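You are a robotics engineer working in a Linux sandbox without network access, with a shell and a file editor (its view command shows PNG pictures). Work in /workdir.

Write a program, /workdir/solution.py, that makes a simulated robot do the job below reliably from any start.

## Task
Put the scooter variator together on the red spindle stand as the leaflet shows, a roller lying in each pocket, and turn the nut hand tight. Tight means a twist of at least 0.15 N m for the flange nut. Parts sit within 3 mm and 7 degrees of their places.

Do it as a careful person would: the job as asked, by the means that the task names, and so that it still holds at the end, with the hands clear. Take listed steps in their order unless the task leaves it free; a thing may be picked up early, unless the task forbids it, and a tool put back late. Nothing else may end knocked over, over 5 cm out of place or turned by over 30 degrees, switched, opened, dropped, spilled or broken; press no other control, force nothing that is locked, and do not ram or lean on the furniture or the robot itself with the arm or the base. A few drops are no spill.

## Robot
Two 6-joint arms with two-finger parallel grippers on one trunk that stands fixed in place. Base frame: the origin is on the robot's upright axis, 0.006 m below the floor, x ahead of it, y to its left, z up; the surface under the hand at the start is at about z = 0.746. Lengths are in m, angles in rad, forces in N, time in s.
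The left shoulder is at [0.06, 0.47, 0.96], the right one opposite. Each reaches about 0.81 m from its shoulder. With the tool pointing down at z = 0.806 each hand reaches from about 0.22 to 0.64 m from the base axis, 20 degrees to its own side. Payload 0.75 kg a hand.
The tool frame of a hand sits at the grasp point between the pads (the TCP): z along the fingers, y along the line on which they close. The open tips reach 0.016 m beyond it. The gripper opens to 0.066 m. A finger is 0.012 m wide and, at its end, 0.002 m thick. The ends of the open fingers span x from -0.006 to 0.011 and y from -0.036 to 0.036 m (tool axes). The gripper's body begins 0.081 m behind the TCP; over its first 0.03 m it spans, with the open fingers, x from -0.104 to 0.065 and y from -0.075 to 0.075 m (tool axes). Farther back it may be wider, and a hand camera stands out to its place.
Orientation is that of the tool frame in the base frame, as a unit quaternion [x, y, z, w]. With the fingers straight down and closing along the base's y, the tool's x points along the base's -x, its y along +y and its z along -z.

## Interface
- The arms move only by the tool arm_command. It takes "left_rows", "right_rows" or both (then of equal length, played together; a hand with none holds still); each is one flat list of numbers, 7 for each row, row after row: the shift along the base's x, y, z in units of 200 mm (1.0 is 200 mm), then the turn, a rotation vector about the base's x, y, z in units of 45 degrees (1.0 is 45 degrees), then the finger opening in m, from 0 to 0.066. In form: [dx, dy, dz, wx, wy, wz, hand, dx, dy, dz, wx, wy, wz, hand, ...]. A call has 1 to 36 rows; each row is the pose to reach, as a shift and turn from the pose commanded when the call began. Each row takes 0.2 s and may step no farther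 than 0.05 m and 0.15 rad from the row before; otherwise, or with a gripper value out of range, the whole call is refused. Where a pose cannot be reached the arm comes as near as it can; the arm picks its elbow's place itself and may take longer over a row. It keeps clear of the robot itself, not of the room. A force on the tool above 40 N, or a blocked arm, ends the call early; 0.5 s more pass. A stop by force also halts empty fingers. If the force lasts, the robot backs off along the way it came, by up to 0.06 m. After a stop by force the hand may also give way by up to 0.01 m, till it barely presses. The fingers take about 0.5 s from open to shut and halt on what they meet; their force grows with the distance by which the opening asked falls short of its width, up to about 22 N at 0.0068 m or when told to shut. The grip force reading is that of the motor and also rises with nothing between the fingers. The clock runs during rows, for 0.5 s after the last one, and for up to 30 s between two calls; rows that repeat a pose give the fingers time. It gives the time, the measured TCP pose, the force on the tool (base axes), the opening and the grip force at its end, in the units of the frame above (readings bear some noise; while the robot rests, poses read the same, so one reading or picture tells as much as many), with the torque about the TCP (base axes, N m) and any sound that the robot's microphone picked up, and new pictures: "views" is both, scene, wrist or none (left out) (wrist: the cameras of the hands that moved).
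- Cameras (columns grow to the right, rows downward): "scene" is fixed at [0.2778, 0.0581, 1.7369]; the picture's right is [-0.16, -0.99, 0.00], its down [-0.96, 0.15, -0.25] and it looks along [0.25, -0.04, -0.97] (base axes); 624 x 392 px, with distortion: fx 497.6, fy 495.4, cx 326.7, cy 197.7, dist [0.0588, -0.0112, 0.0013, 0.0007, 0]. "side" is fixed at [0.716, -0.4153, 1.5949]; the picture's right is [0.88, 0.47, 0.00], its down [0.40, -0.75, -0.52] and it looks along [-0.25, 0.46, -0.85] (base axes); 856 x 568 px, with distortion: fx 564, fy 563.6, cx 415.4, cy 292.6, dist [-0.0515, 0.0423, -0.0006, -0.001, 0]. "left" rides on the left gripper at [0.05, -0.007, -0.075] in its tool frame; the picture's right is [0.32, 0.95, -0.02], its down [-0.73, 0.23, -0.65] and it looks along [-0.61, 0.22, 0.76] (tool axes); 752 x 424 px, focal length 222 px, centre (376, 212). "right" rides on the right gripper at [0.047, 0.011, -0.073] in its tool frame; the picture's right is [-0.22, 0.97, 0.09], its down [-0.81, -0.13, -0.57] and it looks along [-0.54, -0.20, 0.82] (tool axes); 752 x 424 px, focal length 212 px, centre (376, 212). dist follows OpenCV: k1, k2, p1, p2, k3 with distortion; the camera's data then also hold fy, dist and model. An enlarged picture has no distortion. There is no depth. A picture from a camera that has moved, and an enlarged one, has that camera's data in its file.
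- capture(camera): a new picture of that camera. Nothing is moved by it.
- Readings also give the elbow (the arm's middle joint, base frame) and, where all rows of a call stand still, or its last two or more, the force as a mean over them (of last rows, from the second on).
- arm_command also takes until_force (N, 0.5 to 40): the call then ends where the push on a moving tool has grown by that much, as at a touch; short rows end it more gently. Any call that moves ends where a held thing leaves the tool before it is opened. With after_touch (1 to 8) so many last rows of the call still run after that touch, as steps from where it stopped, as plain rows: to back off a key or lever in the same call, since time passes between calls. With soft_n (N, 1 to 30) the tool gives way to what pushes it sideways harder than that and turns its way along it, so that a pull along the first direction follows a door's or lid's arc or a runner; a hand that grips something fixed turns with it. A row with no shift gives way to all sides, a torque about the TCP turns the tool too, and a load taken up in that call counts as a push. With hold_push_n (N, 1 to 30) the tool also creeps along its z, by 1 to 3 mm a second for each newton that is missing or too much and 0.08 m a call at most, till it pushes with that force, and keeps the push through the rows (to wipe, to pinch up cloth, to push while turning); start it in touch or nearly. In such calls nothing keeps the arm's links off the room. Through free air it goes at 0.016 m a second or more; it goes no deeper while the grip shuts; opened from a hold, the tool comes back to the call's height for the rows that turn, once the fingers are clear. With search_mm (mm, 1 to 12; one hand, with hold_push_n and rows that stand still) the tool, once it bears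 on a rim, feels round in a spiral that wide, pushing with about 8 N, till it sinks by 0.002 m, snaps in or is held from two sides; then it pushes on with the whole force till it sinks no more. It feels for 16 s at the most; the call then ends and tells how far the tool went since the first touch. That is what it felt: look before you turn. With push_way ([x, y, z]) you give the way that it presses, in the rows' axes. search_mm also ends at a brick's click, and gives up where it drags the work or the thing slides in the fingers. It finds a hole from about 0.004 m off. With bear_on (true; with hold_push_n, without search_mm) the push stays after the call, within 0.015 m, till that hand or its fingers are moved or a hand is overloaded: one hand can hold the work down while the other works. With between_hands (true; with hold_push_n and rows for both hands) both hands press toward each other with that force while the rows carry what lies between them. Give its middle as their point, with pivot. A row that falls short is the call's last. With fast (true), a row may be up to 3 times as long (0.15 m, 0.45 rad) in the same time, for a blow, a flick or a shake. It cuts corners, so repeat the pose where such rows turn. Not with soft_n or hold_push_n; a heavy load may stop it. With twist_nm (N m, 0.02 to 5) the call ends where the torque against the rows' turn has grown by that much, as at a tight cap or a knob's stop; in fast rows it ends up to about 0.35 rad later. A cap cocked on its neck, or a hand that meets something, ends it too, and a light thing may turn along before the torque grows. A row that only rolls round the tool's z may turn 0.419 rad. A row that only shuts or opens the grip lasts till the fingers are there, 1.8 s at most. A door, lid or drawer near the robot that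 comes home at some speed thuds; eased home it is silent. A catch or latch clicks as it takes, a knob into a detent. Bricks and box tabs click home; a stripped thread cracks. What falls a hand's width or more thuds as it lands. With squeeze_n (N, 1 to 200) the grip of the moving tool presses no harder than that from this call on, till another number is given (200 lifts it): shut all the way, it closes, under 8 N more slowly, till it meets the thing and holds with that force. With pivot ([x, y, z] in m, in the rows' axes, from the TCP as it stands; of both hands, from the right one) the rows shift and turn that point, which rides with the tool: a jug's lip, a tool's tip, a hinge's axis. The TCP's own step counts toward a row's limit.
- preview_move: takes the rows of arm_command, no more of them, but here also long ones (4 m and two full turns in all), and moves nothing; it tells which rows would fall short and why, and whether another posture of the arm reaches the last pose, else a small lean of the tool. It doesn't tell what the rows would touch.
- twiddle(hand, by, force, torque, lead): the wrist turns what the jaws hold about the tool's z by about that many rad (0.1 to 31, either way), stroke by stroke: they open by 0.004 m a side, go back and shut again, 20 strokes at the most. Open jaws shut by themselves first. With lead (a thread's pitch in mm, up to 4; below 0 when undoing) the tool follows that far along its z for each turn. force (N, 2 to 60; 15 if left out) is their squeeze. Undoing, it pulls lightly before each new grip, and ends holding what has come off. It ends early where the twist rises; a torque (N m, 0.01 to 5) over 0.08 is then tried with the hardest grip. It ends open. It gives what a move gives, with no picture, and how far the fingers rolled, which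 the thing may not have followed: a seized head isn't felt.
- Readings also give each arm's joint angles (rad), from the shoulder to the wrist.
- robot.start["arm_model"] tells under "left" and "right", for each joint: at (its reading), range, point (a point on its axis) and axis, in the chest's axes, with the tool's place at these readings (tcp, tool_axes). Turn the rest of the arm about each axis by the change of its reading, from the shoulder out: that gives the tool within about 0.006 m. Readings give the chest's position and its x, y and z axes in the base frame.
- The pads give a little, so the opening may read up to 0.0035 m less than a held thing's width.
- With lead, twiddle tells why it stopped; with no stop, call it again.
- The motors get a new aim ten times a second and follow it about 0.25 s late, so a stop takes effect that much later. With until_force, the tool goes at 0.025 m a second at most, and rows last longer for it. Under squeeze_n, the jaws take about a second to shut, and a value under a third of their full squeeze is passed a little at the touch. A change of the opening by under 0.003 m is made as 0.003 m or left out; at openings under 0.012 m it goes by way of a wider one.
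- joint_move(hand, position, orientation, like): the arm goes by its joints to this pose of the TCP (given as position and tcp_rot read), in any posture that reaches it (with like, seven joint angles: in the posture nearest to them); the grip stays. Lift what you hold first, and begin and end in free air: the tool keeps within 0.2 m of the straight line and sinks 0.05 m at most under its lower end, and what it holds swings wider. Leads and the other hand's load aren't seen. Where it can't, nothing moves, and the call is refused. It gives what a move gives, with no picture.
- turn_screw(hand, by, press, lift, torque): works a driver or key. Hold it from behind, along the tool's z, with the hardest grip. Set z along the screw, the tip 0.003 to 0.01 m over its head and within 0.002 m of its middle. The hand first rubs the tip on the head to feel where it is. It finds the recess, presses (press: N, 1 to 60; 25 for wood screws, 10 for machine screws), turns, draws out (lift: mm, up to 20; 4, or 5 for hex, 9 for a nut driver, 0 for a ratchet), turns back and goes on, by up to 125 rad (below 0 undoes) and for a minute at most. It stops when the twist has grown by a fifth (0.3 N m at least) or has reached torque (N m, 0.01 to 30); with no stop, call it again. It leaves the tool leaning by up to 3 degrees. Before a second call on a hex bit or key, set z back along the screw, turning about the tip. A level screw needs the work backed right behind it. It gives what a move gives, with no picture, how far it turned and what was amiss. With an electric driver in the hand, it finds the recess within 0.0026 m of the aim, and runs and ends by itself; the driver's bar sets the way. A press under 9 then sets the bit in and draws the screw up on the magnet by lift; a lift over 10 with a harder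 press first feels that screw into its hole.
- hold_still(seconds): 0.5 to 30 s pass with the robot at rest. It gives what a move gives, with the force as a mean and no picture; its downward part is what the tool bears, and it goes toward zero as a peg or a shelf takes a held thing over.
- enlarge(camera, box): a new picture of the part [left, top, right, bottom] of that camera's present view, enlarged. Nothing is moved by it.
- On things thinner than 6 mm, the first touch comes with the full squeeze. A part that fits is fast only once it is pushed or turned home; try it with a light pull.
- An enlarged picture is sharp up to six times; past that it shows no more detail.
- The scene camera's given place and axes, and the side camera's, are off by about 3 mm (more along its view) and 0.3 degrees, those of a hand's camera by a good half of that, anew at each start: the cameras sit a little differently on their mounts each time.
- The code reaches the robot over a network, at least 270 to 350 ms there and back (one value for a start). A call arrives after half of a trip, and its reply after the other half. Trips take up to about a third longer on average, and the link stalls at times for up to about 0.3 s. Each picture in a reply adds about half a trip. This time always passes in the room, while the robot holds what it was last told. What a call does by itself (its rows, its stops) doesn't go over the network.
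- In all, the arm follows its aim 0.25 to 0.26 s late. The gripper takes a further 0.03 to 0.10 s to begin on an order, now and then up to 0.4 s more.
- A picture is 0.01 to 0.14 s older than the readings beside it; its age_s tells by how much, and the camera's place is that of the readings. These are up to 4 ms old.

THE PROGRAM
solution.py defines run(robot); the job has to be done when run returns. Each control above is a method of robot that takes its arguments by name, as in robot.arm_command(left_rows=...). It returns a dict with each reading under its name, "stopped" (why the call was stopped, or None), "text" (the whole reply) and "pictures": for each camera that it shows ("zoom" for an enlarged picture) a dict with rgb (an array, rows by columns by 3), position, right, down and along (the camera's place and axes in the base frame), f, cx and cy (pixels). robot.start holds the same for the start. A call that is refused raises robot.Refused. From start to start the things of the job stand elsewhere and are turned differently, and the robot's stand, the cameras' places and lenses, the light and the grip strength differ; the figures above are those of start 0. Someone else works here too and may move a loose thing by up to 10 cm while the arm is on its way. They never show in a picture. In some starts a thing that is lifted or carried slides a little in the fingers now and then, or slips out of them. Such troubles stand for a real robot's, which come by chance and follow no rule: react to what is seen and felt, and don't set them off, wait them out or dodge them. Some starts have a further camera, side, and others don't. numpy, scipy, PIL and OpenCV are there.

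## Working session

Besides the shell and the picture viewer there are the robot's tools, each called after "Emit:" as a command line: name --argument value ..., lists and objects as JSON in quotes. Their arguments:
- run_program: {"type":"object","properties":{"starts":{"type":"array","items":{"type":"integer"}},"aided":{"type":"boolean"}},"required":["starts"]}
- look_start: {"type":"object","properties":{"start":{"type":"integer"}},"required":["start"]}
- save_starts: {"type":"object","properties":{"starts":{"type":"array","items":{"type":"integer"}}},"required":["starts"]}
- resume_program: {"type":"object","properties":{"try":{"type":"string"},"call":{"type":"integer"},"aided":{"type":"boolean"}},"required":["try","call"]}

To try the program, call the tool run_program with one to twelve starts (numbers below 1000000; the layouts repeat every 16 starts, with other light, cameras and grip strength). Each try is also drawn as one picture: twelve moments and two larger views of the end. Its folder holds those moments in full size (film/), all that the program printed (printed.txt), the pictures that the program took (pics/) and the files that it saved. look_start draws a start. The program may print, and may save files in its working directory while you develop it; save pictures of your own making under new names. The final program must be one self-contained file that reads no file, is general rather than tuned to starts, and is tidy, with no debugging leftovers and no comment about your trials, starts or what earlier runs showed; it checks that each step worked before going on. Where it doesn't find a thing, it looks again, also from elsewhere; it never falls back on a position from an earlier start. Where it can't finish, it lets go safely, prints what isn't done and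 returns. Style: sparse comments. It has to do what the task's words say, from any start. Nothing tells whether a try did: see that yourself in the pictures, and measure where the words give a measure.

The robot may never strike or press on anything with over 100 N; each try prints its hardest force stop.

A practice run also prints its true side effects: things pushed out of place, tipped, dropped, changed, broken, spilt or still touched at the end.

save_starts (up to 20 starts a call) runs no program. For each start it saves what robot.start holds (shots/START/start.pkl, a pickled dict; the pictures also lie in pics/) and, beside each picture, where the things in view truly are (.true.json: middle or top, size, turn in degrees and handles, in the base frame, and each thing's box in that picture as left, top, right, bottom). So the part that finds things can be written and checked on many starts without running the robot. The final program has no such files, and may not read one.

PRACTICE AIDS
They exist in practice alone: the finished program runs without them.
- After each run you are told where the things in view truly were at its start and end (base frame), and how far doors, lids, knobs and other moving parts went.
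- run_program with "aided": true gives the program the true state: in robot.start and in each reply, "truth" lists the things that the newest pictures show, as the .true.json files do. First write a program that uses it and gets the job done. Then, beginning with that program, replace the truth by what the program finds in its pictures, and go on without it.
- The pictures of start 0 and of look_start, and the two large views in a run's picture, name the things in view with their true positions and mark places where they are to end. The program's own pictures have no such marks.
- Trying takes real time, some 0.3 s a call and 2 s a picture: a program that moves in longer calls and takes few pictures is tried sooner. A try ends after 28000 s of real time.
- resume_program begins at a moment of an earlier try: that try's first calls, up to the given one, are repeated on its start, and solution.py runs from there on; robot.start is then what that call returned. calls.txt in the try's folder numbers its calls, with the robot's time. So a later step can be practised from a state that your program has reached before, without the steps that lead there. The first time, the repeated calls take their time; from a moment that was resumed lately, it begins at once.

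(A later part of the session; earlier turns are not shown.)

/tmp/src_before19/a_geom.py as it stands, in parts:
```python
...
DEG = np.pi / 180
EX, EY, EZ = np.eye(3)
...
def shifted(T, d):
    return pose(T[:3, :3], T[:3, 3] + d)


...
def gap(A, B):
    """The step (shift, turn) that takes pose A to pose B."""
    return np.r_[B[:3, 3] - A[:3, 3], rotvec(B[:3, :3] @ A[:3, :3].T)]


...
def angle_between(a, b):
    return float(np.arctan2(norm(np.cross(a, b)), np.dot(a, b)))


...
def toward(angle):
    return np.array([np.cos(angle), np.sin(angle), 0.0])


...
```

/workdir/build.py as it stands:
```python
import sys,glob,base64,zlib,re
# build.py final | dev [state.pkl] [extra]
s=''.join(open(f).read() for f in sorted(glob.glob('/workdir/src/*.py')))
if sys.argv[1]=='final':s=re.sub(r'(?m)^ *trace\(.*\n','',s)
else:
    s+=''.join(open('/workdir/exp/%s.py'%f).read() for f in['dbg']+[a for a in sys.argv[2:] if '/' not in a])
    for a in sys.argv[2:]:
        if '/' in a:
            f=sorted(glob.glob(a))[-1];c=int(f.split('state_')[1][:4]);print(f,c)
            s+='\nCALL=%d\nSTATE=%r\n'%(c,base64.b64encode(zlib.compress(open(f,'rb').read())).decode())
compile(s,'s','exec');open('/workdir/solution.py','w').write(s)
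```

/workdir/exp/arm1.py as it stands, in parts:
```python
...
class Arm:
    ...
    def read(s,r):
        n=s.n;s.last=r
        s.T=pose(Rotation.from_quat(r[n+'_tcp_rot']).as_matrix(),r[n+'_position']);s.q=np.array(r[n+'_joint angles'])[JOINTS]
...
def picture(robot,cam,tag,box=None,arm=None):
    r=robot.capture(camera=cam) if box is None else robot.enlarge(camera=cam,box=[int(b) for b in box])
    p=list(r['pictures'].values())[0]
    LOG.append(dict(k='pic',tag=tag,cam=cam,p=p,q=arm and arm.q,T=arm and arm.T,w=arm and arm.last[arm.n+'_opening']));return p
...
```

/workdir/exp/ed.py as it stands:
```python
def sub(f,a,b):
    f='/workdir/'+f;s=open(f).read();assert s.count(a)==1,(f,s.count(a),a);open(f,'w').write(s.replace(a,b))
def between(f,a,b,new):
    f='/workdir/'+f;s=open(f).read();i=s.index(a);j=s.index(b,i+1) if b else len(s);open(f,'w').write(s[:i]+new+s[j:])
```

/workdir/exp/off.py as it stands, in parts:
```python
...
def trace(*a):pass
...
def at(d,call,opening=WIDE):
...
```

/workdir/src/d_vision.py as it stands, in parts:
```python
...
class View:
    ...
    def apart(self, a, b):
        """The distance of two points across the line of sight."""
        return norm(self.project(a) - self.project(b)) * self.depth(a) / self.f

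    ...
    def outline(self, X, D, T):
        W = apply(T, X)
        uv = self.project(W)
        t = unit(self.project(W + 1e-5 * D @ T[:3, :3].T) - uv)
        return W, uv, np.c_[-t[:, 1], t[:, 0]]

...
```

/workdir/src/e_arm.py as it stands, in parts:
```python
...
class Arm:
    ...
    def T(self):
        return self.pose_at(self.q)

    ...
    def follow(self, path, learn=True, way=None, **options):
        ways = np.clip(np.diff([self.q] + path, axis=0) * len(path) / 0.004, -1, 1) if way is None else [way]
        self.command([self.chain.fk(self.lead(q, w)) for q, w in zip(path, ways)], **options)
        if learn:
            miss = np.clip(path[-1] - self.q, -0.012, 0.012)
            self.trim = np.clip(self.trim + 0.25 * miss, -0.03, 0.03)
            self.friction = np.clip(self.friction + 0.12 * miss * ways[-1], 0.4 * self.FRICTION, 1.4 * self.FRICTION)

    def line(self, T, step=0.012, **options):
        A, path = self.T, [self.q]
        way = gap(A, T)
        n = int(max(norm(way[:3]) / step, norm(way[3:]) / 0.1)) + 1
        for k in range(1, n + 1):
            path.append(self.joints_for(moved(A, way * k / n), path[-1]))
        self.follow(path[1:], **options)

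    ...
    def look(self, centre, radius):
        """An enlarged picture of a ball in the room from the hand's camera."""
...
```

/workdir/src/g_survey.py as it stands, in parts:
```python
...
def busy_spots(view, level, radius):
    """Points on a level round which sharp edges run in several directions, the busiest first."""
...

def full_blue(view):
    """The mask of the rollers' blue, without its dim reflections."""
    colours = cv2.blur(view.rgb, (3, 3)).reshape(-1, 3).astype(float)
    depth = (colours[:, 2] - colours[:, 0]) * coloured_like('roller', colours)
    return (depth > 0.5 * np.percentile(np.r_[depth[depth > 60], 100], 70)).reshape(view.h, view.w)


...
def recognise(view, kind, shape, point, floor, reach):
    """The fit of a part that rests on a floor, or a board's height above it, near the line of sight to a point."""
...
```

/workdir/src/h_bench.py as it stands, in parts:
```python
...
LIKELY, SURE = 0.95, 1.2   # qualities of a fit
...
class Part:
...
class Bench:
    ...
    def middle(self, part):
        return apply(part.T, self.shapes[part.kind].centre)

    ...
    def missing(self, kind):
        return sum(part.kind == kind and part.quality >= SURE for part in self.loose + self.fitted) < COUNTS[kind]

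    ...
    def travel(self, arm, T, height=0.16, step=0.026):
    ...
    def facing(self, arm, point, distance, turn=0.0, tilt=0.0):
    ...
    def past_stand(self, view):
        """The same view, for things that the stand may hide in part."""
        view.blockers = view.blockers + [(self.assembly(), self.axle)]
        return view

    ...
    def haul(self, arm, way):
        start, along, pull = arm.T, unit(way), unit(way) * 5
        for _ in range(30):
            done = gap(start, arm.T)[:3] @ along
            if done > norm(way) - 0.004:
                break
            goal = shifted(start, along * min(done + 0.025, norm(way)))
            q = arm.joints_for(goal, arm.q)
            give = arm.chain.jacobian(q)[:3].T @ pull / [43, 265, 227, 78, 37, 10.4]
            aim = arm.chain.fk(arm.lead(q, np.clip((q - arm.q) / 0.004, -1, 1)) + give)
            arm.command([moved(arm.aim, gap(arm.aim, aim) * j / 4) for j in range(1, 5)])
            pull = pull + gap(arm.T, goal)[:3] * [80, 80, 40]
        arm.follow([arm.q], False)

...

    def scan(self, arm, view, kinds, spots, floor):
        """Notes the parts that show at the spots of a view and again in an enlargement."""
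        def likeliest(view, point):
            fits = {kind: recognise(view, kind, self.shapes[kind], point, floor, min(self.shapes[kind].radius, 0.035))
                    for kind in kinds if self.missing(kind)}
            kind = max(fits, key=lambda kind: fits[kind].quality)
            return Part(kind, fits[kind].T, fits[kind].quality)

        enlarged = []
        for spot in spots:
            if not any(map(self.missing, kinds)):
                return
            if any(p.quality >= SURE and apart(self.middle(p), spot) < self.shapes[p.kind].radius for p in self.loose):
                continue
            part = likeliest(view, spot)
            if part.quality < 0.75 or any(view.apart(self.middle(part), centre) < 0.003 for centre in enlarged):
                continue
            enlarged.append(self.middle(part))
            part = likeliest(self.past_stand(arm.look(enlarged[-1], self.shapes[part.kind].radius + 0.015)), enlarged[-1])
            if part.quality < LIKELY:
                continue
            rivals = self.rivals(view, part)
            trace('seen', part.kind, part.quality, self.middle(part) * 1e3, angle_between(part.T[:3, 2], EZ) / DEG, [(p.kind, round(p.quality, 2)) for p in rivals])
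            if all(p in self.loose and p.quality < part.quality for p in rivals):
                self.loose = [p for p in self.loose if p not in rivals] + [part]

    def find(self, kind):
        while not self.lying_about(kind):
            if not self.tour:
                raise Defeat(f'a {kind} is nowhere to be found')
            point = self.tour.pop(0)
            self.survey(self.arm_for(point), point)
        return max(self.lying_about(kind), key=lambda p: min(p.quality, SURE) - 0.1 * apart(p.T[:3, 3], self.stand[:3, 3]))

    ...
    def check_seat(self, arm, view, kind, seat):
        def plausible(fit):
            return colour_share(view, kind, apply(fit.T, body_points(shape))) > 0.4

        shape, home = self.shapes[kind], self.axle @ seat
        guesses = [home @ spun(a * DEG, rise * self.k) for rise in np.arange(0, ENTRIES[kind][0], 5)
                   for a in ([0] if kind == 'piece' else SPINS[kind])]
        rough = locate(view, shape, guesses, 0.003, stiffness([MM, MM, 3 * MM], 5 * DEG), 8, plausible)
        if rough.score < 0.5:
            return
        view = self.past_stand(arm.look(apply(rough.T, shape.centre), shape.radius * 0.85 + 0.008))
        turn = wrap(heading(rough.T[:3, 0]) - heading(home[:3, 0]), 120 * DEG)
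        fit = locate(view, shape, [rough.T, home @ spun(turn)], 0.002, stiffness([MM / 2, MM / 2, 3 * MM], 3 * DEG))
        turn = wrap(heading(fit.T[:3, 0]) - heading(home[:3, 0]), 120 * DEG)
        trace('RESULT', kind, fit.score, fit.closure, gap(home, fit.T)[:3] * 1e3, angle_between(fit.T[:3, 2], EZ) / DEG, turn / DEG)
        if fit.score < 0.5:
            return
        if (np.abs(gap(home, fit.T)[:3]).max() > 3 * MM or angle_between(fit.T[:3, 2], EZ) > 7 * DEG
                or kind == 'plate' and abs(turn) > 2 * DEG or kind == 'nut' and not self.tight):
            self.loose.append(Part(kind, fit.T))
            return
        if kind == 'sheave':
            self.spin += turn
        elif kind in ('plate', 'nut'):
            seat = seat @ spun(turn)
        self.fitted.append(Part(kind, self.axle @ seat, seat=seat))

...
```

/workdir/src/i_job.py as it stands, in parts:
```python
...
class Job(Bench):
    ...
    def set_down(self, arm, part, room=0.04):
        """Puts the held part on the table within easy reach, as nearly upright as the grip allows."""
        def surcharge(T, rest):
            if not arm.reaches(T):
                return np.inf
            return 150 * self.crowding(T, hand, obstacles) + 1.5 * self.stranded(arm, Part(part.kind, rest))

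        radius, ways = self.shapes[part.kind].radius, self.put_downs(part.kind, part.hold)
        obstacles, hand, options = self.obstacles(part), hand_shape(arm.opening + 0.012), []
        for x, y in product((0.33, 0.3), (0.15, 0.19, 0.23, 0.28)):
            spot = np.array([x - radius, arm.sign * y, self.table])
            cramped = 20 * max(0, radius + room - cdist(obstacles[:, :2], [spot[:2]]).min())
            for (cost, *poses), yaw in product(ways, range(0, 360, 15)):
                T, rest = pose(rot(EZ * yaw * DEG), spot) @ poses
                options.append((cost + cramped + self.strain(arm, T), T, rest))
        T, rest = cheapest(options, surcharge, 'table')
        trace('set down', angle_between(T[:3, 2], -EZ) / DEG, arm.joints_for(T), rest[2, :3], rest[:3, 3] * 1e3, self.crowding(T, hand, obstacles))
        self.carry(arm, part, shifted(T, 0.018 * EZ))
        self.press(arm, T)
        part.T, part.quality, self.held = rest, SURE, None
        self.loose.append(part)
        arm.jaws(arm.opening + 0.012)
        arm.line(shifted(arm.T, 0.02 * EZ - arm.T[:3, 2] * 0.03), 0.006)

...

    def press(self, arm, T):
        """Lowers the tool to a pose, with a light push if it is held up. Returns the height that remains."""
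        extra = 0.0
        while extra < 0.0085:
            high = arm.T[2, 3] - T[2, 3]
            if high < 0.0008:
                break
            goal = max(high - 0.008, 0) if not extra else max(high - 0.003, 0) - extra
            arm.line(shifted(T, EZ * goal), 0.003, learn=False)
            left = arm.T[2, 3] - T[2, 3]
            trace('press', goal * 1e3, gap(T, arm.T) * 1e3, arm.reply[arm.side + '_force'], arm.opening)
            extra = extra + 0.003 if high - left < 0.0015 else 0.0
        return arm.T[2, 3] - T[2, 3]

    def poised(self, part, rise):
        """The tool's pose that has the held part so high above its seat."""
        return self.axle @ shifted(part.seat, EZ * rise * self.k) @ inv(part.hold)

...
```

```bash
cd /workdir && cp -r src /tmp/src_before22 && python3 - <<'E'
exec(open('exp/ed.py').read())
sub('src/h_bench.py','''        if fit.score < 0.5:
            return
        if (np.abs''','''        if fit.score < (0.6 if kind == 'nut' else 0.5):   # the bare thread has some of the nut's edges
            return
        if (np.abs''')
between('src/h_bench.py','    def scan(','    def find(','''    def look_again(self, arm, part, close):
        """An enlargement from where the hand is, or from close by, where the hand's shade brings out a white part."""
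        lookout, centre = arm.T, self.middle(part)
        if close:
            self.travel(arm, self.facing(arm, centre, 0.085))
        view = self.past_stand(arm.look(centre, self.shapes[part.kind].radius + 0.015))
        if close:
            self.travel(arm, lookout)
        return view

    def scan(self, arm, view, kinds, spots, floor):
        """Notes the parts that show at the spots of a view and again in a second picture."""
        def likeliest(view, point):
            fits = {kind: recognise(view, kind, self.shapes[kind], point, floor, min(self.shapes[kind].radius, 0.035))
                    for kind in kinds if self.missing(kind)}
            kind = max(fits, key=lambda kind: fits[kind].quality)
            return Part(kind, fits[kind].T, fits[kind].quality)

        enlarged = []
        for spot in spots:
            if not any(map(self.missing, kinds)):
                return
            if any(p.quality >= SURE and apart(self.middle(p), spot) < self.shapes[p.kind].radius for p in self.loose):
                continue
            part, close = likeliest(view, spot), washed_out(view, spot) and apart(spot, arm.chain.shoulder) < 0.57
            if part.quality < (0.55 if close else 0.75) or any(view.apart(self.middle(part), c) < 0.003 for c in enlarged):
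                continue
            enlarged.append(self.middle(part))
            part = likeliest(self.look_again(arm, part, close), enlarged[-1])
            if part.quality < LIKELY:
                continue
            part.quality += (SURE - LIKELY) * close
            rivals = self.rivals(view, part)
            trace('seen', part.kind, part.quality, self.middle(part) * 1e3, angle_between(part.T[:3, 2], EZ) / DEG, [(p.kind, round(p.quality, 2)) for p in rivals], close)
            if all(p in self.loose and p.quality < part.quality for p in rivals):
                self.loose = [p for p in self.loose if p not in rivals] + [part]

''')
sub('src/g_survey.py','''def full_blue(view):''','''def washed_out(view, point):
    """Whether the picture is mostly blank white round a point, so that a white part there lacks its outline."""
    colours = view.colours(point + 0.02 * np.array([toward(a * DEG) for a in range(0, 360, 15)]))
    return bool((colours[:, 1] > 248).sum() > 12)


def full_blue(view):''')
between('src/i_job.py','    def press(','    def poised(','''    def press(self, arm, T, push=0.007):
        """Lowers the tool to a pose, aiming by up to push beyond it if it is held up. Returns the height that remains."""
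        high, goal, extra = arm.T[2, 3] - T[2, 3], 0.0, 0.0
        while high > 0.0008 and extra <= push:
            goal = max(high - 0.008, 0) if not extra else max(high - 0.003, 0) - extra
            arm.line(shifted(T, EZ * goal), 0.003, learn=False)
            before, high = high, arm.T[2, 3] - T[2, 3]
            trace('press', goal * 1e3, gap(T, arm.T) * 1e3, arm.reply[arm.side + '_force'], arm.opening)
            extra = extra + 0.003 if before - high < 0.0015 else 0.0
        if goal < 0:
            arm.relax()
        return high

''')
sub('src/i_job.py','self.press(arm, T)\n','self.press(arm, T, 0)\n')
sub('src/h_bench.py','arm.follow([arm.q], False)','arm.relax()')
sub('src/e_arm.py','''    def line(self, T''','''    def relax(self):
        self.follow([self.q], False)

    def line(self, T''')
E
cat > /tmp/t1.py <<'E'
exec(open('exp/off.py').read())
d='runs/021_start120'
for c in (100,102,522,537,539,611,621):
    job,arm,v=at(d,c)
    print(c,[(np.round(s[:2]*1e3).tolist(),washed_out(v,s)) for s in busy_spots(v,job.table+.018,.012)[:20] if apart(s,np.array([.414,-.239]))<.02],sum(washed_out(v,s) for s in busy_spots(v,job.table+.018,.012)[:20]))
print(arm.chain.shoulder)
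E
python3 /tmp/t1.py; ls runs/021_start120/state_*|tail -4
```

```text
100 [([410.0, -240.0], True)] 2
102 [([411.0, -240.0], True)] 7
522 [([411.0, -239.0], True)] 7
537 [([410.0, -241.0], True)] 11
539 [([410.0, -240.0], True)] 1
611 [([410.0, -240.0], True)] 5
621 [([412.0, -238.0], True)] 3
[ 0.06 -0.47  0.96]
runs/021_start120/state_0433_9.pkl
runs/021_start120/state_0470_10.pkl
runs/021_start120/state_0512_11.pkl
runs/021_start120/state_0664_end.pkl
```

```bash
cd /workdir && sed -i 's/apart(spot, arm.chain.shoulder) < 0.57/apart(spot, arm.chain.shoulder) < 0.62/' src/h_bench.py && python3 build.py final && python3 exp/lint.py; python3 build.py dev
```

```text
undefined set()
attrs set()
unused {'_', 'run'}
```

Emit:
run_program --starts '[120,126,127,128,129,130,131,132,133,134,135,138]'

```text
start 120: the program ran to its end; ended at 3794 s after 1257 calls; force stops 0; side effects: none; picture: runs/022_start120/film.png
truly, at the start (base frame, m): spindle stand middle [0.501, 0.046, 0.782], turned 2.0 degrees; drive boss middle [0.482, 0.164, 0.762], turned -121.0 degrees; sliding sheave middle [0.443, 0.29, 0.768], turned 100.0 degrees; blue roller middle [0.432, -0.11, 0.754], turned -106.0 degrees; blue roller middle [0.43, -0.157, 0.754], turned 105.0 degrees; blue roller middle [0.481, -0.114, 0.754], turned 73.0 degrees; blue roller middle [0.442, -0.188, 0.754], turned 73.0 degrees; blue roller middle [0.512, -0.126, 0.755], turned 86.0 degrees; blue roller middle [0.52, -0.169, 0.754], turned 88.0 degrees; ramp plate middle [0.611, 0.345, 0.752], turned -97.0 degrees; slide piece middle [0.472, -0.263, 0.753], turned -143.0 degrees; slide piece middle [0.421, -0.24, 0.753], turned -164.0 degrees; slide piece middle [0.525, -0.23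, 0.753], turned 19.0 degrees; spacer middle [0.549, 0.244, 0.749], turned -123.0 degrees; flange nut middle [0.547, 0.204, 0.75], turned -80.0 degrees; sheave board middle [0.531, 0.245, 0.74], turned -78.0 degrees
truly, at the end (base frame, m): spindle stand middle [0.32, -0.011, 0.782], turned 2.0 degrees; drive boss middle [0.32, -0.011, 0.778], turned -145.0 degrees; sliding sheave middle [0.32, -0.011, 0.784], turned 101.0 degrees; blue roller middle [0.339, 0.006, 0.782], turned -139.0 degrees; blue roller middle [0.316, 0.014, 0.782], turned 101.0 degrees; blue roller middle [0.325, -0.036, 0.782], turned 101.0 degrees; blue roller middle [0.301, -0.027, 0.782], turned 41.0 degrees; blue roller middle [0.344, -0.019, 0.782], turned -19.0 degrees; blue roller middle [0.297, -0.002, 0.782], turned -19.0 degrees; ramp plate middle [0.321, -0.011, 0.8], turned -139.0 degrees; slide piece middle [0.308, -0.048, 0.794], turned -109.0 degrees; slide piece middle [0.295, 0.019, 0.794], turned 131.0 degrees; slide piece middle [0.359, -0.003, 0.794], turned 11.0 degrees; spacer middle [0.32, -0.011, 0.812], turned -162.0 degrees; flange nut middle [0.32, -0.011, 0.829], turned 125.0 degrees; yellow cloth middle [0.419, -0.497, 0.758], its own corners [[0.511, -0.555, 0.743], [0.488, -0.477, 0.737], [0.468, -0.398, 0.736], [0.341, -0.573, 0.736]], 24% lying open
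Stopped, because the cap on calls is reached. Not done: nut.
calls 1257 sim 3794 real 6569 cpu 2425 15 setbacks

start 126: the program ran to its end; ended at 1599 s after 753 calls; force stops 0; side effects: none; picture: runs/022_start126/film.png
truly, at the start (base frame, m): spindle stand middle [0.493, 0.07, 0.784], turned 158.0 degrees; drive boss middle [0.692, 0.318, 0.754], turned 87.0 degrees; sliding sheave middle [0.447, 0.404, 0.764], turned 25.0 degrees; blue roller middle [0.431, -0.093, 0.756], turned -97.0 degrees; blue roller middle [0.424, -0.152, 0.756], turned -97.0 degrees; blue roller middle [0.48, -0.099, 0.756], turned -97.0 degrees; blue roller middle [0.473, -0.158, 0.756], turned -97.0 degrees; blue roller middle [0.529, -0.105, 0.756], turned -97.0 degrees; blue roller middle [0.522, -0.164, 0.756], turned -97.0 degrees; ramp plate middle [0.584, 0.304, 0.755], turned 95.0 degrees; slide piece middle [0.463, -0.28, 0.742], turned 47.0 degrees; slide piece middle [0.577, -0.241, 0.745], turned 102.0 degrees; slide piece middle [0.384, -0.116, 0.755], turned -147.0 degrees; spacer middle [0.582, 0.374, 0.752], turned 156.0 degrees; flange nut middle [0.625, 0.371, 0.753], turned -83.0 degrees; roller board middle [0.472, -0.168, 0.743], turned -97.0 degrees
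truly, at the end (base frame, m): spindle stand middle [0.307, -0.008, 0.784], turned 155.0 degrees; drive boss middle [0.307, -0.008, 0.779], turned 18.0 degrees; sliding sheave middle [0.307, -0.008, 0.785], turned -45.0 degrees; blue roller middle [0.313, 0.016, 0.783], turned -105.0 degrees; blue roller middle [0.301, -0.031, 0.783], turned -105.0 degrees; blue roller middle [0.331, -0.001, 0.783], turned -165.0 degrees; blue roller middle [0.325, -0.025, 0.783], turned -42.0 degrees; blue roller middle [0.283, -0.013, 0.783], turned 15.0 degrees; blue roller middle [0.29, 0.01, 0.783], turned -45.0 degrees; ramp plate middle [0.306, -0.007, 0.801], turned 74.0 degrees; slide piece middle [0.297, 0.03, 0.795], turned 104.0 degrees; slide piece middle [0.344, -0.018, 0.795], turned -15.0 degrees; slide piece middle [0.279, -0.035, 0.795], turned -136.0 degrees; spacer middle [0.307, -0.007, 0.813], turned 105.0 degrees; flange nut middle [0.307, -0.008, 0.823], turned 151.0 degrees; yellow cloth middle [0.391, -0.455, 0.757], its own corners [[0.479, -0.529, 0.744], [0.462, -0.442, 0.738], [0.451, -0.362, 0.738], [0.306, -0.523, 0.738]], 25% lying open
The variator is together and its nut is tight.
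calls 753 sim 1599 real 3006 cpu 293 2 setbacks

start 127: the program ran to its end; ended at 2516 s after 1007 calls; force stops 0; side effects: none; picture: runs/022_start127/film.png
truly, at the start (base frame, m): spindle stand middle [0.532, 0.127, 0.782], turned -56.0 degrees; drive boss middle [0.403, 0.271, 0.752], turned -103.0 degrees; sliding sheave middle [0.397, 0.412, 0.768], turned -91.0 degrees; blue roller middle [0.458, -0.059, 0.754], turned -75.0 degrees; blue roller middle [0.473, -0.115, 0.754], turned -75.0 degrees; blue roller middle [0.505, -0.046, 0.754], turned -75.0 degrees; blue roller middle [0.52, -0.103, 0.754], turned -75.0 degrees; blue roller middle [0.553, -0.033, 0.754], turned -75.0 degrees; blue roller middle [0.568, -0.09, 0.754], turned 105.0 degrees; ramp plate middle [0.536, 0.422, 0.753], turned -153.0 degrees; slide piece middle [0.668, -0.156, 0.744], turned 35.0 degrees; slide piece middle [0.58, -0.131, 0.753], turned -75.0 degrees; slide piece middle [0.479, -0.151, 0.753], turned -13.0 degrees; spacer middle [0.547, 0.3, 0.749], turned -164.0 degrees; flange nut middle [0.64, 0.35, 0.75], turned 37.0 degrees; sheave board middle [0.517, 0.371, 0.74], turned -68.0 degrees
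truly, at the end (base frame, m): spindle stand middle [0.321, 0.001, 0.782], turned -54.0 degrees; drive boss middle [0.321, 0.001, 0.777], turned -118.0 degrees; sliding sheave middle [0.321, 0.001, 0.783], turned -141.0 degrees; blue roller middle [0.34, 0.017, 0.781], turned -141.0 degrees; blue roller middle [0.302, -0.015, 0.781], turned -141.0 degrees; blue roller middle [0.317, 0.025, 0.781], turned -81.0 degrees; blue roller middle [0.325, -0.023, 0.781], turned -81.0 degrees; blue roller middle [0.298, 0.01, 0.781], turned 159.0 degrees; blue roller middle [0.344, -0.008, 0.781], turned 158.0 degrees; ramp plate middle [0.32, 0.001, 0.798], turned 98.0 degrees; slide piece middle [0.297, 0.032, 0.793], turned 129.0 degrees; slide piece middle [0.306, -0.035, 0.793], turned -111.0 degrees; slide piece middle [0.359, 0.007, 0.793], turned 9.0 degrees; spacer middle [0.321, 0.001, 0.811], turned 150.0 degrees; flange nut middle [0.321, 0.001, 0.821], turned -72.0 degrees; yellow cloth middle [0.509, -0.405, 0.758], its own corners [[0.607, -0.452, 0.743], [0.575, -0.377, 0.737], [0.546, -0.301, 0.736], [0.44, -0.489, 0.736]], 24% lying open
The variator is together and its nut is tight.
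calls 1007 sim 2516 real 4487 cpu 880 0 setbacks

start 128: the program ran to its end; ended at 1396 s after 754 calls; force stops 0; side effects: none; picture: runs/022_start128/film.png
truly, at the start (base frame, m): spindle stand middle [0.554, -0.002, 0.791], turned 8.0 degrees; drive boss middle [0.443, 0.139, 0.773], turned -46.0 degrees; sliding sheave middle [0.422, 0.268, 0.776], turned 57.0 degrees; blue roller middle [0.458, -0.163, 0.764], turned 92.0 degrees; blue roller middle [0.472, -0.254, 0.764], turned -107.0 degrees; blue roller middle [0.516, -0.163, 0.764], turned -102.0 degrees; blue roller middle [0.524, -0.216, 0.764], turned 99.0 degrees; blue roller middle [0.585, -0.164, 0.764], turned 91.0 degrees; blue roller middle [0.578, -0.218, 0.764], turned 70.0 degrees; ramp plate middle [0.658, 0.277, 0.76], turned 92.0 degrees; slide piece middle [0.577, -0.279, 0.763], turned 116.0 degrees; slide piece middle [0.435, -0.24, 0.763], turned -12.0 degrees; slide piece middle [0.504, -0.299, 0.763], turned 100.0 degrees; spacer middle [0.65, 0.152, 0.76], turned 145.0 degrees; flange nut middle [0.508, 0.1, 0.761], turned 154.0 degrees; sheave board middle [0.547, 0.189, 0.751], turned -90.0 degrees
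truly, at the end (base frame, m): spindle stand middle [0.314, -0.001, 0.791], turned 11.0 degrees; drive boss middle [0.314, -0.001, 0.787], turned -77.0 degrees; sliding sheave middle [0.314, -0.002, 0.793], turned 20.0 degrees; blue roller middle [0.318, 0.022, 0.791], turned 80.0 degrees; blue roller middle [0.336, 0.007, 0.791], turned -160.0 degrees; blue roller middle [0.31, -0.026, 0.791], turned -100.0 degrees; blue roller middle [0.291, -0.01, 0.791], turned 20.0 degrees; blue roller middle [0.295, 0.014, 0.791], turned 140.0 degrees; blue roller middle [0.333, -0.017, 0.791], turned 140.0 degrees; ramp plate middle [0.314, -0.001, 0.808], turned 19.0 degrees; slide piece middle [0.276, 0.005, 0.803], turned 170.0 degrees; slide piece middle [0.338, 0.028, 0.803], turned 50.0 degrees; slide piece middle [0.327, -0.038, 0.803], turned -70.0 degrees; spacer middle [0.314, -0.002, 0.82], turned 101.0 degrees; flange nut middle [0.314, -0.001, 0.83], turned 146.0 degrees; yellow cloth middle [0.435, -0.547, 0.769], its own corners [[0.525, -0.609, 0.753], [0.505, -0.53, 0.748], [0.488, -0.45, 0.746], [0.354, -0.62, 0.747]], 24% lying open
The variator is together and its nut is tight.
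calls 754 sim 1396 real 2506 cpu 161 1 setbacks

start 129: the program ran to its end; ended at 1372 s after 730 calls; force stops 0; side effects: none; picture: runs/022_start129/film.png
truly, at the start (base frame, m): spindle stand middle [0.502, 0.022, 0.781], turned -9.0 degrees; drive boss middle [0.585, 0.181, 0.762], turned -77.0 degrees; sliding sheave middle [0.41, 0.323, 0.763], turned 12.0 degrees; blue roller middle [0.421, -0.147, 0.754], turned -96.0 degrees; blue roller middle [0.412, -0.201, 0.754], turned -91.0 degrees; blue roller middle [0.495, -0.188, 0.754], turned -114.0 degrees; blue roller middle [0.468, -0.214, 0.754], turned -110.0 degrees; blue roller middle [0.536, -0.183, 0.754], turned -101.0 degrees; blue roller middle [0.5, -0.233, 0.754], turned 91.0 degrees; ramp plate middle [0.577, 0.303, 0.752], turned 129.0 degrees; slide piece middle [0.446, -0.318, 0.753], turned -35.0 degrees; slide piece middle [0.514, -0.331, 0.753], turned 10.0 degrees; slide piece middle [0.522, -0.15, 0.753], turned 126.0 degrees; spacer middle [0.429, 0.226, 0.749], turned -5.0 degrees; flange nut middle [0.494, 0.211, 0.75], turned -76.0 degrees; roller board middle [0.471, -0.246, 0.741], turned -101.0 degrees
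truly, at the end (base frame, m): spindle stand middle [0.309, -0.003, 0.781], turned -7.0 degrees; drive boss middle [0.309, -0.003, 0.776], turned -124.0 degrees; sliding sheave middle [0.31, -0.003, 0.782], turned -40.0 degrees; blue roller middle [0.314, 0.021, 0.78], turned -100.0 degrees; blue roller middle [0.305, -0.027, 0.78], turned -100.0 degrees; blue roller middle [0.332, 0.005, 0.78], turned -160.0 degrees; blue roller middle [0.287, -0.011, 0.78], turned -160.0 degrees; blue roller middle [0.291, 0.013, 0.78], turned -40.0 degrees; blue roller middle [0.328, -0.019, 0.78], turned 140.0 degrees; ramp plate middle [0.309, -0.003, 0.797], turned 79.0 degrees; slide piece middle [0.297, 0.033, 0.792], turned 110.0 degrees; slide piece middle [0.347, -0.01, 0.792], turned -11.0 degrees; slide piece middle [0.285, -0.032, 0.792], turned -130.0 degrees; spacer middle [0.309, -0.003, 0.809], turned -29.0 degrees; flange nut middle [0.309, -0.003, 0.819], turned -25.0 degrees; yellow cloth middle [0.377, -0.519, 0.758], its own corners [[0.464, -0.585, 0.743], [0.448, -0.505, 0.737], [0.435, -0.425, 0.736], [0.293, -0.588, 0.736]], 24% lying open
The variator is together and its nut is tight.
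calls 730 sim 1372 real 2557 cpu 182 0 setbacks

start 130: the program ran to its end; ended at 1503 s after 763 calls; force stops 0; side effects: none; picture: runs/022_start130/film.png
truly, at the start (base frame, m): spindle stand middle [0.487, 0.023, 0.785], turned -85.0 degrees; drive boss middle [0.519, 0.186, 0.767], turned -87.0 degrees; sliding sheave middle [0.448, 0.314, 0.773], turned -58.0 degrees; blue roller middle [0.456, -0.087, 0.757], turned -92.0 degrees; blue roller middle [0.43, -0.188, 0.757], turned 72.0 degrees; blue roller middle [0.513, -0.14, 0.757], turned 92.0 degrees; blue roller middle [0.514, -0.171, 0.757], turned 83.0 degrees; blue roller middle [0.55, -0.105, 0.757], turned 76.0 degrees; blue roller middle [0.553, -0.193, 0.757], turned 80.0 degrees; ramp plate middle [0.645, 0.316, 0.757], turned 122.0 degrees; slide piece middle [0.532, -0.281, 0.756], turned 35.0 degrees; slide piece middle [0.507, -0.288, 0.756], turned 35.0 degrees; slide piece middle [0.538, -0.242, 0.756], turned 48.0 degrees; spacer middle [0.606, 0.127, 0.749], turned -35.0 degrees; flange nut middle [0.637, 0.234, 0.755], turned 53.0 degrees; roller board middle [0.498, -0.194, 0.745], turned -100.0 degrees
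truly, at the end (base frame, m): spindle stand middle [0.31, 0.003, 0.785], turned -79.0 degrees; drive boss middle [0.31, 0.003, 0.781], turned -117.0 degrees; sliding sheave middle [0.31, 0.003, 0.787], turned -90.0 degrees; blue roller middle [0.31, 0.028, 0.785], turned -90.0 degrees; blue roller middle [0.31, -0.022, 0.785], turned 90.0 degrees; blue roller middle [0.332, 0.015, 0.785], turned 30.0 degrees; blue roller middle [0.289, 0.015, 0.785], turned 150.0 degrees; blue roller middle [0.289, -0.01, 0.785], turned 30.0 degrees; blue roller middle [0.332, -0.009, 0.785], turned -30.0 degrees; ramp plate middle [0.31, 0.004, 0.802], turned 29.0 degrees; slide piece middle [0.329, -0.03, 0.797], turned -60.0 degrees; slide piece middle [0.272, 0.003, 0.797], turned 180.0 degrees; slide piece middle [0.33, 0.037, 0.797], turned 59.0 degrees; spacer middle [0.31, 0.003, 0.815], turned -93.0 degrees; flange nut middle [0.31, 0.003, 0.825], turned 67.0 degrees; yellow cloth middle [0.417, -0.501, 0.762], its own corners [[0.506, -0.563, 0.747], [0.487, -0.484, 0.741], [0.47, -0.404, 0.74], [0.336, -0.574, 0.74]], 24% lying open
The variator is together and its nut is tight.
calls 763 sim 1503 real 2828 cpu 231 0 setbacks

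start 131: the program ran to its end; ended at 1543 s after 825 calls; force stops 0; side effects: none; picture: runs/022_start131/film.png
truly, at the start (base frame, m): spindle stand middle [0.513, 0.083, 0.779], turned -177.0 degrees; drive boss middle [0.634, 0.226, 0.759], turned -8.0 degrees; sliding sheave middle [0.458, 0.371, 0.765], turned 40.0 degrees; blue roller middle [0.496, -0.104, 0.751], turned 70.0 degrees; blue roller middle [0.463, -0.136, 0.751], turned 86.0 degrees; blue roller middle [0.528, -0.095, 0.751], turned -105.0 degrees; blue roller middle [0.531, -0.174, 0.751], turned -91.0 degrees; blue roller middle [0.591, -0.138, 0.751], turned 85.0 degrees; blue roller middle [0.564, -0.157, 0.751], turned -126.0 degrees; ramp plate middle [0.645, 0.375, 0.749], turned -150.0 degrees; slide piece middle [0.558, -0.279, 0.75], turned 162.0 degrees; slide piece middle [0.454, -0.188, 0.75], turned -12.0 degrees; slide piece middle [0.455, -0.069, 0.75], turned -57.0 degrees; spacer middle [0.449, 0.271, 0.747], turned -14.0 degrees; flange nut middle [0.537, 0.237, 0.748], turned -7.0 degrees; sheave board middle [0.539, 0.294, 0.738], turned -102.0 degrees
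truly, at the end (base frame, m): spindle stand middle [0.317, 0.0, 0.779], turned 173.0 degrees; drive boss middle [0.317, 0.0, 0.774], turned -57.0 degrees; sliding sheave middle [0.317, 0.0, 0.78], turned -26.0 degrees; blue roller middle [0.337, 0.014, 0.778], turned 34.0 degrees; blue roller middle [0.315, 0.025, 0.778], turned 94.0 degrees; blue roller middle [0.318, -0.024, 0.778], turned -86.0 degrees; blue roller middle [0.296, -0.013, 0.778], turned -146.0 degrees; blue roller middle [0.339, -0.01, 0.778], turned -26.0 degrees; blue roller middle [0.295, 0.011, 0.778], turned -26.0 degrees; ramp plate middle [0.317, 0.0, 0.795], turned -147.0 degrees; slide piece middle [0.296, 0.032, 0.79], turned 123.0 degrees; slide piece middle [0.354, 0.002, 0.79], turned 4.0 degrees; slide piece middle [0.299, -0.034, 0.79], turned -117.0 degrees; spacer middle [0.317, 0.0, 0.807], turned -45.0 degrees; flange nut middle [0.317, 0.0, 0.817], turned 116.0 degrees; yellow cloth middle [0.471, -0.48, 0.756], its own corners [[0.565, -0.535, 0.741], [0.54, -0.458, 0.735], [0.517, -0.379, 0.734], [0.396, -0.558, 0.734]], 24% lying open
The variator is together and its nut is tight.
calls 825 sim 1543 real 2860 cpu 222 1 setbacks

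start 132: the program ran to its end; ended at 1460 s after 784 calls; force stops 0; side effects: none; picture: runs/022_start132/film.png
truly, at the start (base frame, m): spindle stand middle [0.462, -0.038, 0.79], turned -104.0 degrees; drive boss middle [0.519, 0.041, 0.756], turned 158.0 degrees; sliding sheave middle [0.43, 0.259, 0.769], turned 16.0 degrees; blue roller middle [0.458, -0.179, 0.764], turned -101.0 degrees; blue roller middle [0.438, -0.254, 0.764], turned -79.0 degrees; blue roller middle [0.478, -0.205, 0.764], turned -90.0 degrees; blue roller middle [0.474, -0.262, 0.764], turned -87.0 degrees; blue roller middle [0.542, -0.185, 0.764], turned -90.0 degrees; blue roller middle [0.53, -0.273, 0.764], turned -106.0 degrees; ramp plate middle [0.698, 0.215, 0.762], turned 90.0 degrees; slide piece middle [0.566, -0.268, 0.763], turned 102.0 degrees; slide piece middle [0.411, -0.209, 0.763], turned 118.0 degrees; slide piece middle [0.406, -0.259, 0.763], turned 7.0 degrees; spacer middle [0.488, 0.155, 0.76], turned -28.0 degrees; flange nut middle [0.465, 0.097, 0.761], turned 143.0 degrees; roller board middle [0.49, -0.251, 0.751], turned -93.0 degrees
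truly, at the end (base frame, m): spindle stand middle [0.319, -0.004, 0.79], turned -96.0 degrees; drive boss middle [0.319, -0.004, 0.786], turned -80.0 degrees; sliding sheave middle [0.319, -0.004, 0.792], turned -50.0 degrees; blue roller middle [0.327, 0.019, 0.789], turned -110.0 degrees; blue roller middle [0.343, 0.001, 0.789], turned -169.0 degrees; blue roller middle [0.311, -0.026, 0.789], turned -110.0 degrees; blue roller middle [0.304, 0.014, 0.789], turned -50.0 degrees; blue roller middle [0.296, -0.008, 0.79], turned -169.0 degrees; blue roller middle [0.335, -0.022, 0.79], turned -50.0 degrees; ramp plate middle [0.319, -0.004, 0.807], turned 69.0 degrees; slide piece middle [0.291, -0.028, 0.801], turned -140.0 degrees; slide piece middle [0.313, 0.033, 0.801], turned 100.0 degrees; slide piece middle [0.355, -0.017, 0.801], turned -20.0 degrees; spacer middle [0.319, -0.004, 0.818], turned -58.0 degrees; flange nut middle [0.319, -0.004, 0.828], turned -162.0 degrees; yellow cloth middle [0.391, -0.566, 0.769], its own corners [[0.477, -0.632, 0.753], [0.462, -0.553, 0.747], [0.45, -0.472, 0.746], [0.307, -0.634, 0.747]], 24% lying open
The variator is together and its nut is tight.
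calls 784 sim 1460 real 2802 cpu 239 3 setbacks

start 133: the program ran to its end; ended at 1393 s after 698 calls; force stops 0; side effects: none; picture: runs/022_start133/film.png
truly, at the start (base frame, m): spindle stand middle [0.543, 0.04, 0.79], turned 179.0 degrees; drive boss middle [0.599, 0.202, 0.771], turned -170.0 degrees; sliding sheave middle [0.467, 0.365, 0.77], turned 178.0 degrees; blue roller middle [0.449, -0.11, 0.762], turned -136.0 degrees; blue roller middle [0.434, -0.182, 0.763], turned -114.0 degrees; blue roller middle [0.482, -0.154, 0.762], turned 55.0 degrees; blue roller middle [0.467, -0.199, 0.762], turned 73.0 degrees; blue roller middle [0.537, -0.167, 0.762], turned 71.0 degrees; blue roller middle [0.532, -0.253, 0.762], turned 74.0 degrees; ramp plate middle [0.683, 0.316, 0.762], turned -146.0 degrees; slide piece middle [0.448, -0.242, 0.762], turned 88.0 degrees; slide piece middle [0.573, -0.197, 0.762], turned -127.0 degrees; slide piece middle [0.553, -0.284, 0.762], turned 50.0 degrees; spacer middle [0.618, 0.157, 0.759], turned 138.0 degrees; flange nut middle [0.548, 0.217, 0.76], turned 144.0 degrees; roller board middle [0.478, -0.213, 0.75], turned -114.0 degrees
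truly, at the end (base frame, m): spindle stand middle [0.313, -0.01, 0.79], turned -178.0 degrees; drive boss middle [0.313, -0.01, 0.786], turned 153.0 degrees; sliding sheave middle [0.313, -0.01, 0.791], turned 146.0 degrees; blue roller middle [0.335, 0.001, 0.789], turned -154.0 degrees; blue roller middle [0.292, -0.022, 0.789], turned -154.0 degrees; blue roller middle [0.314, 0.014, 0.789], turned 86.0 degrees; blue roller middle [0.312, -0.035, 0.789], turned 86.0 degrees; blue roller middle [0.334, -0.024, 0.789], turned -34.0 degrees; blue roller middle [0.293, 0.003, 0.789], turned 147.0 degrees; ramp plate middle [0.313, -0.011, 0.807], turned 145.0 degrees; slide piece middle [0.335, 0.022, 0.801], turned 56.0 degrees; slide piece middle [0.33, -0.045, 0.801], turned -64.0 degrees; slide piece middle [0.275, -0.008, 0.801], turned 176.0 degrees; spacer middle [0.313, -0.011, 0.819], turned 102.0 degrees; flange nut middle [0.313, -0.01, 0.828], turned 98.0 degrees; yellow cloth middle [0.411, -0.495, 0.767], its own corners [[0.497, -0.561, 0.752], [0.482, -0.482, 0.746], [0.469, -0.401, 0.745], [0.327, -0.563, 0.745]], 24% lying open
The variator is together and its nut is tight.
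calls 698 sim 1393 real 2714 cpu 227 0 setbacks

start 134: the program ran to its end; ended at 1614 s after 800 calls; force stops 0; side effects: none; picture: runs/022_start134/film.png
truly, at the start (base frame, m): spindle stand middle [0.53, -0.048, 0.791], turned 96.0 degrees; drive boss middle [0.645, 0.033, 0.772], turned -63.0 degrees; sliding sheave middle [0.505, 0.244, 0.777], turned 108.0 degrees; blue roller middle [0.46, -0.238, 0.764], turned 101.0 degrees; blue roller middle [0.461, -0.297, 0.764], turned 99.0 degrees; blue roller middle [0.5, -0.242, 0.764], turned 91.0 degrees; blue roller middle [0.501, -0.29, 0.764], turned 97.0 degrees; blue roller middle [0.585, -0.247, 0.764], turned 93.0 degrees; blue roller middle [0.555, -0.312, 0.764], turned 106.0 degrees; ramp plate middle [0.718, 0.216, 0.762], turned 175.0 degrees; slide piece middle [0.431, -0.302, 0.763], turned 123.0 degrees; slide piece middle [0.641, -0.269, 0.753], turned 23.0 degrees; slide piece middle [0.513, -0.404, 0.763], turned -32.0 degrees; spacer middle [0.609, 0.241, 0.76], turned -151.0 degrees; flange nut middle [0.631, 0.101, 0.761], turned 112.0 degrees; roller board middle [0.522, -0.322, 0.752], turned -89.0 degrees
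truly, at the end (base frame, m): spindle stand middle [0.322, -0.004, 0.791], turned 107.0 degrees; drive boss middle [0.322, -0.004, 0.786], turned -136.0 degrees; sliding sheave middle [0.322, -0.004, 0.792], turned 103.0 degrees; blue roller middle [0.317, 0.019, 0.79], turned 103.0 degrees; blue roller middle [0.327, -0.027, 0.79], turned 103.0 degrees; blue roller middle [0.339, 0.013, 0.79], turned 43.0 degrees; blue roller middle [0.305, -0.02, 0.79], turned 43.0 degrees; blue roller middle [0.345, -0.011, 0.79], turned -17.0 degrees; blue roller middle [0.3, 0.004, 0.79], turned -17.0 degrees; ramp plate middle [0.322, -0.004, 0.807], turned 102.0 degrees; slide piece middle [0.311, -0.039, 0.802], turned -108.0 degrees; slide piece middle [0.359, 0.004, 0.802], turned 12.0 degrees; slide piece middle [0.298, 0.023, 0.802], turned 132.0 degrees; spacer middle [0.322, -0.004, 0.819], turned 168.0 degrees; flange nut middle [0.322, -0.004, 0.828], turned -83.0 degrees; roller board middle [0.522, -0.321, 0.752], turned -89.0 degrees
The variator is together and its nut is tight.
calls 800 sim 1614 real 2994 cpu 291 1 setbacks

start 135: the program ran to its end; ended at 1401 s after 725 calls; force stops 0; side effects: none; picture: runs/022_start135/film.png
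truly, at the start (base frame, m): spindle stand middle [0.492, 0.101, 0.787], turned 122.0 degrees; drive boss middle [0.507, 0.369, 0.767], turned 63.0 degrees; sliding sheave middle [0.367, 0.389, 0.767], turned 58.0 degrees; blue roller middle [0.474, -0.046, 0.759], turned 94.0 degrees; blue roller middle [0.467, -0.102, 0.759], turned 79.0 degrees; blue roller middle [0.495, -0.078, 0.759], turned 86.0 degrees; blue roller middle [0.513, -0.119, 0.759], turned 94.0 degrees; blue roller middle [0.556, -0.04, 0.759], turned 102.0 degrees; blue roller middle [0.554, -0.095, 0.759], turned 102.0 degrees; ramp plate middle [0.626, 0.407, 0.757], turned -87.0 degrees; slide piece middle [0.517, -0.21, 0.758], turned 113.0 degrees; slide piece middle [0.491, -0.164, 0.758], turned 99.0 degrees; slide piece middle [0.468, -0.237, 0.748], turned -167.0 degrees; spacer middle [0.557, 0.325, 0.755], turned 57.0 degrees; flange nut middle [0.492, 0.287, 0.756], turned 151.0 degrees; roller board middle [0.514, -0.128, 0.747], turned -86.0 degrees
truly, at the end (base frame, m): spindle stand middle [0.334, 0.011, 0.787], turned 128.0 degrees; sliding sheave middle [0.334, 0.011, 0.788], turned 24.0 degrees; blue roller middle [0.331, -0.013, 0.786], turned 84.0 degrees; blue roller middle [0.311, 0.002, 0.786], turned 24.0 degrees; blue roller middle [0.356, 0.021, 0.786], turned 24.0 degrees; blue roller middle [0.337, 0.035, 0.786], turned 84.0 degrees; blue roller middle [0.315, 0.026, 0.786], turned -36.0 degrees; blue roller middle [0.354, -0.003, 0.786], turned -36.0 degrees; ramp plate middle [0.334, 0.011, 0.803], turned -98.0 degrees; slide piece middle [0.357, 0.042, 0.798], turned 53.0 degrees; slide piece middle [0.295, 0.016, 0.798], turned 173.0 degrees; slide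 piece middle [0.349, -0.024, 0.798], turned -67.0 degrees; spacer middle [0.334, 0.011, 0.815], turned 6.0 degrees; flange nut middle [0.334, 0.011, 0.825], turned 35.0 degrees; yellow cloth middle [0.481, -0.43, 0.764], its own corners [[0.578, -0.479, 0.748], [0.548, -0.404, 0.743], [0.521, -0.327, 0.741], [0.41, -0.512, 0.742]], 24% lying open; sheave board middle [0.504, 0.339, 0.745], turned -103.0 degrees
The variator is together and its nut is tight.
calls 725 sim 1401 real 2619 cpu 219 0 setbacks

start 138: the program ran to its end; ended at 1805 s after 833 calls; force stops 0; side effects: none; picture: runs/022_start138/film.png
truly, at the start (base frame, m): spindle stand middle [0.539, 0.017, 0.786], turned -84.0 degrees; drive boss middle [0.569, 0.146, 0.766], turned 126.0 degrees; sliding sheave middle [0.446, 0.359, 0.764], turned -123.0 degrees; blue roller middle [0.461, -0.154, 0.759], turned -93.0 degrees; blue roller middle [0.442, -0.188, 0.759], turned -83.0 degrees; blue roller middle [0.491, -0.132, 0.759], turned -83.0 degrees; blue roller middle [0.495, -0.179, 0.759], turned -90.0 degrees; blue roller middle [0.549, -0.135, 0.759], turned -104.0 degrees; blue roller middle [0.531, -0.209, 0.759], turned -87.0 degrees; ramp plate middle [0.653, 0.341, 0.753], turned 136.0 degrees; slide piece middle [0.555, -0.3, 0.758], turned -35.0 degrees; slide piece middle [0.431, -0.281, 0.758], turned -144.0 degrees; slide piece middle [0.439, -0.227, 0.758], turned 92.0 degrees; spacer middle [0.583, 0.224, 0.753], turned 132.0 degrees; flange nut middle [0.641, 0.174, 0.755], turned 74.0 degrees; orange t-shirt middle [0.521, 0.584, 0.784], its own corners (two of the hem, then the upper outer ends) [[0.614, 0.595, 0.743], [0.511, 0.565,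 0.741], [0.597, 0.715, 0.752], [0.591, 0.526, 0.741]], the middle of its top edge [0.41, 0.612, 0.744], 12% lying open
truly, at the end (base frame, m): spindle stand middle [0.297, -0.009, 0.786], turned -75.0 degrees; drive boss middle [0.296, -0.008, 0.782], turned 93.0 degrees; sliding sheave middle [0.296, -0.008, 0.788], turned -152.0 degrees; blue roller middle [0.297, 0.016, 0.785], turned -92.0 degrees; blue roller middle [0.296, -0.033, 0.786], turned -92.0 degrees; blue roller middle [0.318, 0.003, 0.785], turned -152.0 degrees; blue roller middle [0.275, -0.02, 0.785], turned -152.0 degrees; blue roller middle [0.318, -0.021, 0.785], turned 148.0 degrees; blue roller middle [0.275, 0.004, 0.785], turned -32.0 degrees; ramp plate middle [0.296, -0.008, 0.803], turned 87.0 degrees; slide piece middle [0.335, -0.01, 0.798], turned -2.0 degrees; slide piece middle [0.276, -0.041, 0.798], turned -122.0 degrees; slide piece middle [0.278, 0.026, 0.798], turned 118.0 degrees; spacer middle [0.296, -0.009, 0.815], turned 94.0 degrees; flange nut middle [0.297, -0.009, 0.825], turned -28.0 degrees; roller board middle [0.506, -0.205, 0.746], turned -95.0 degrees
The variator is together and its nut is tight.
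calls 833 sim 1804 real 3254 cpu 368 5 setbacks
```

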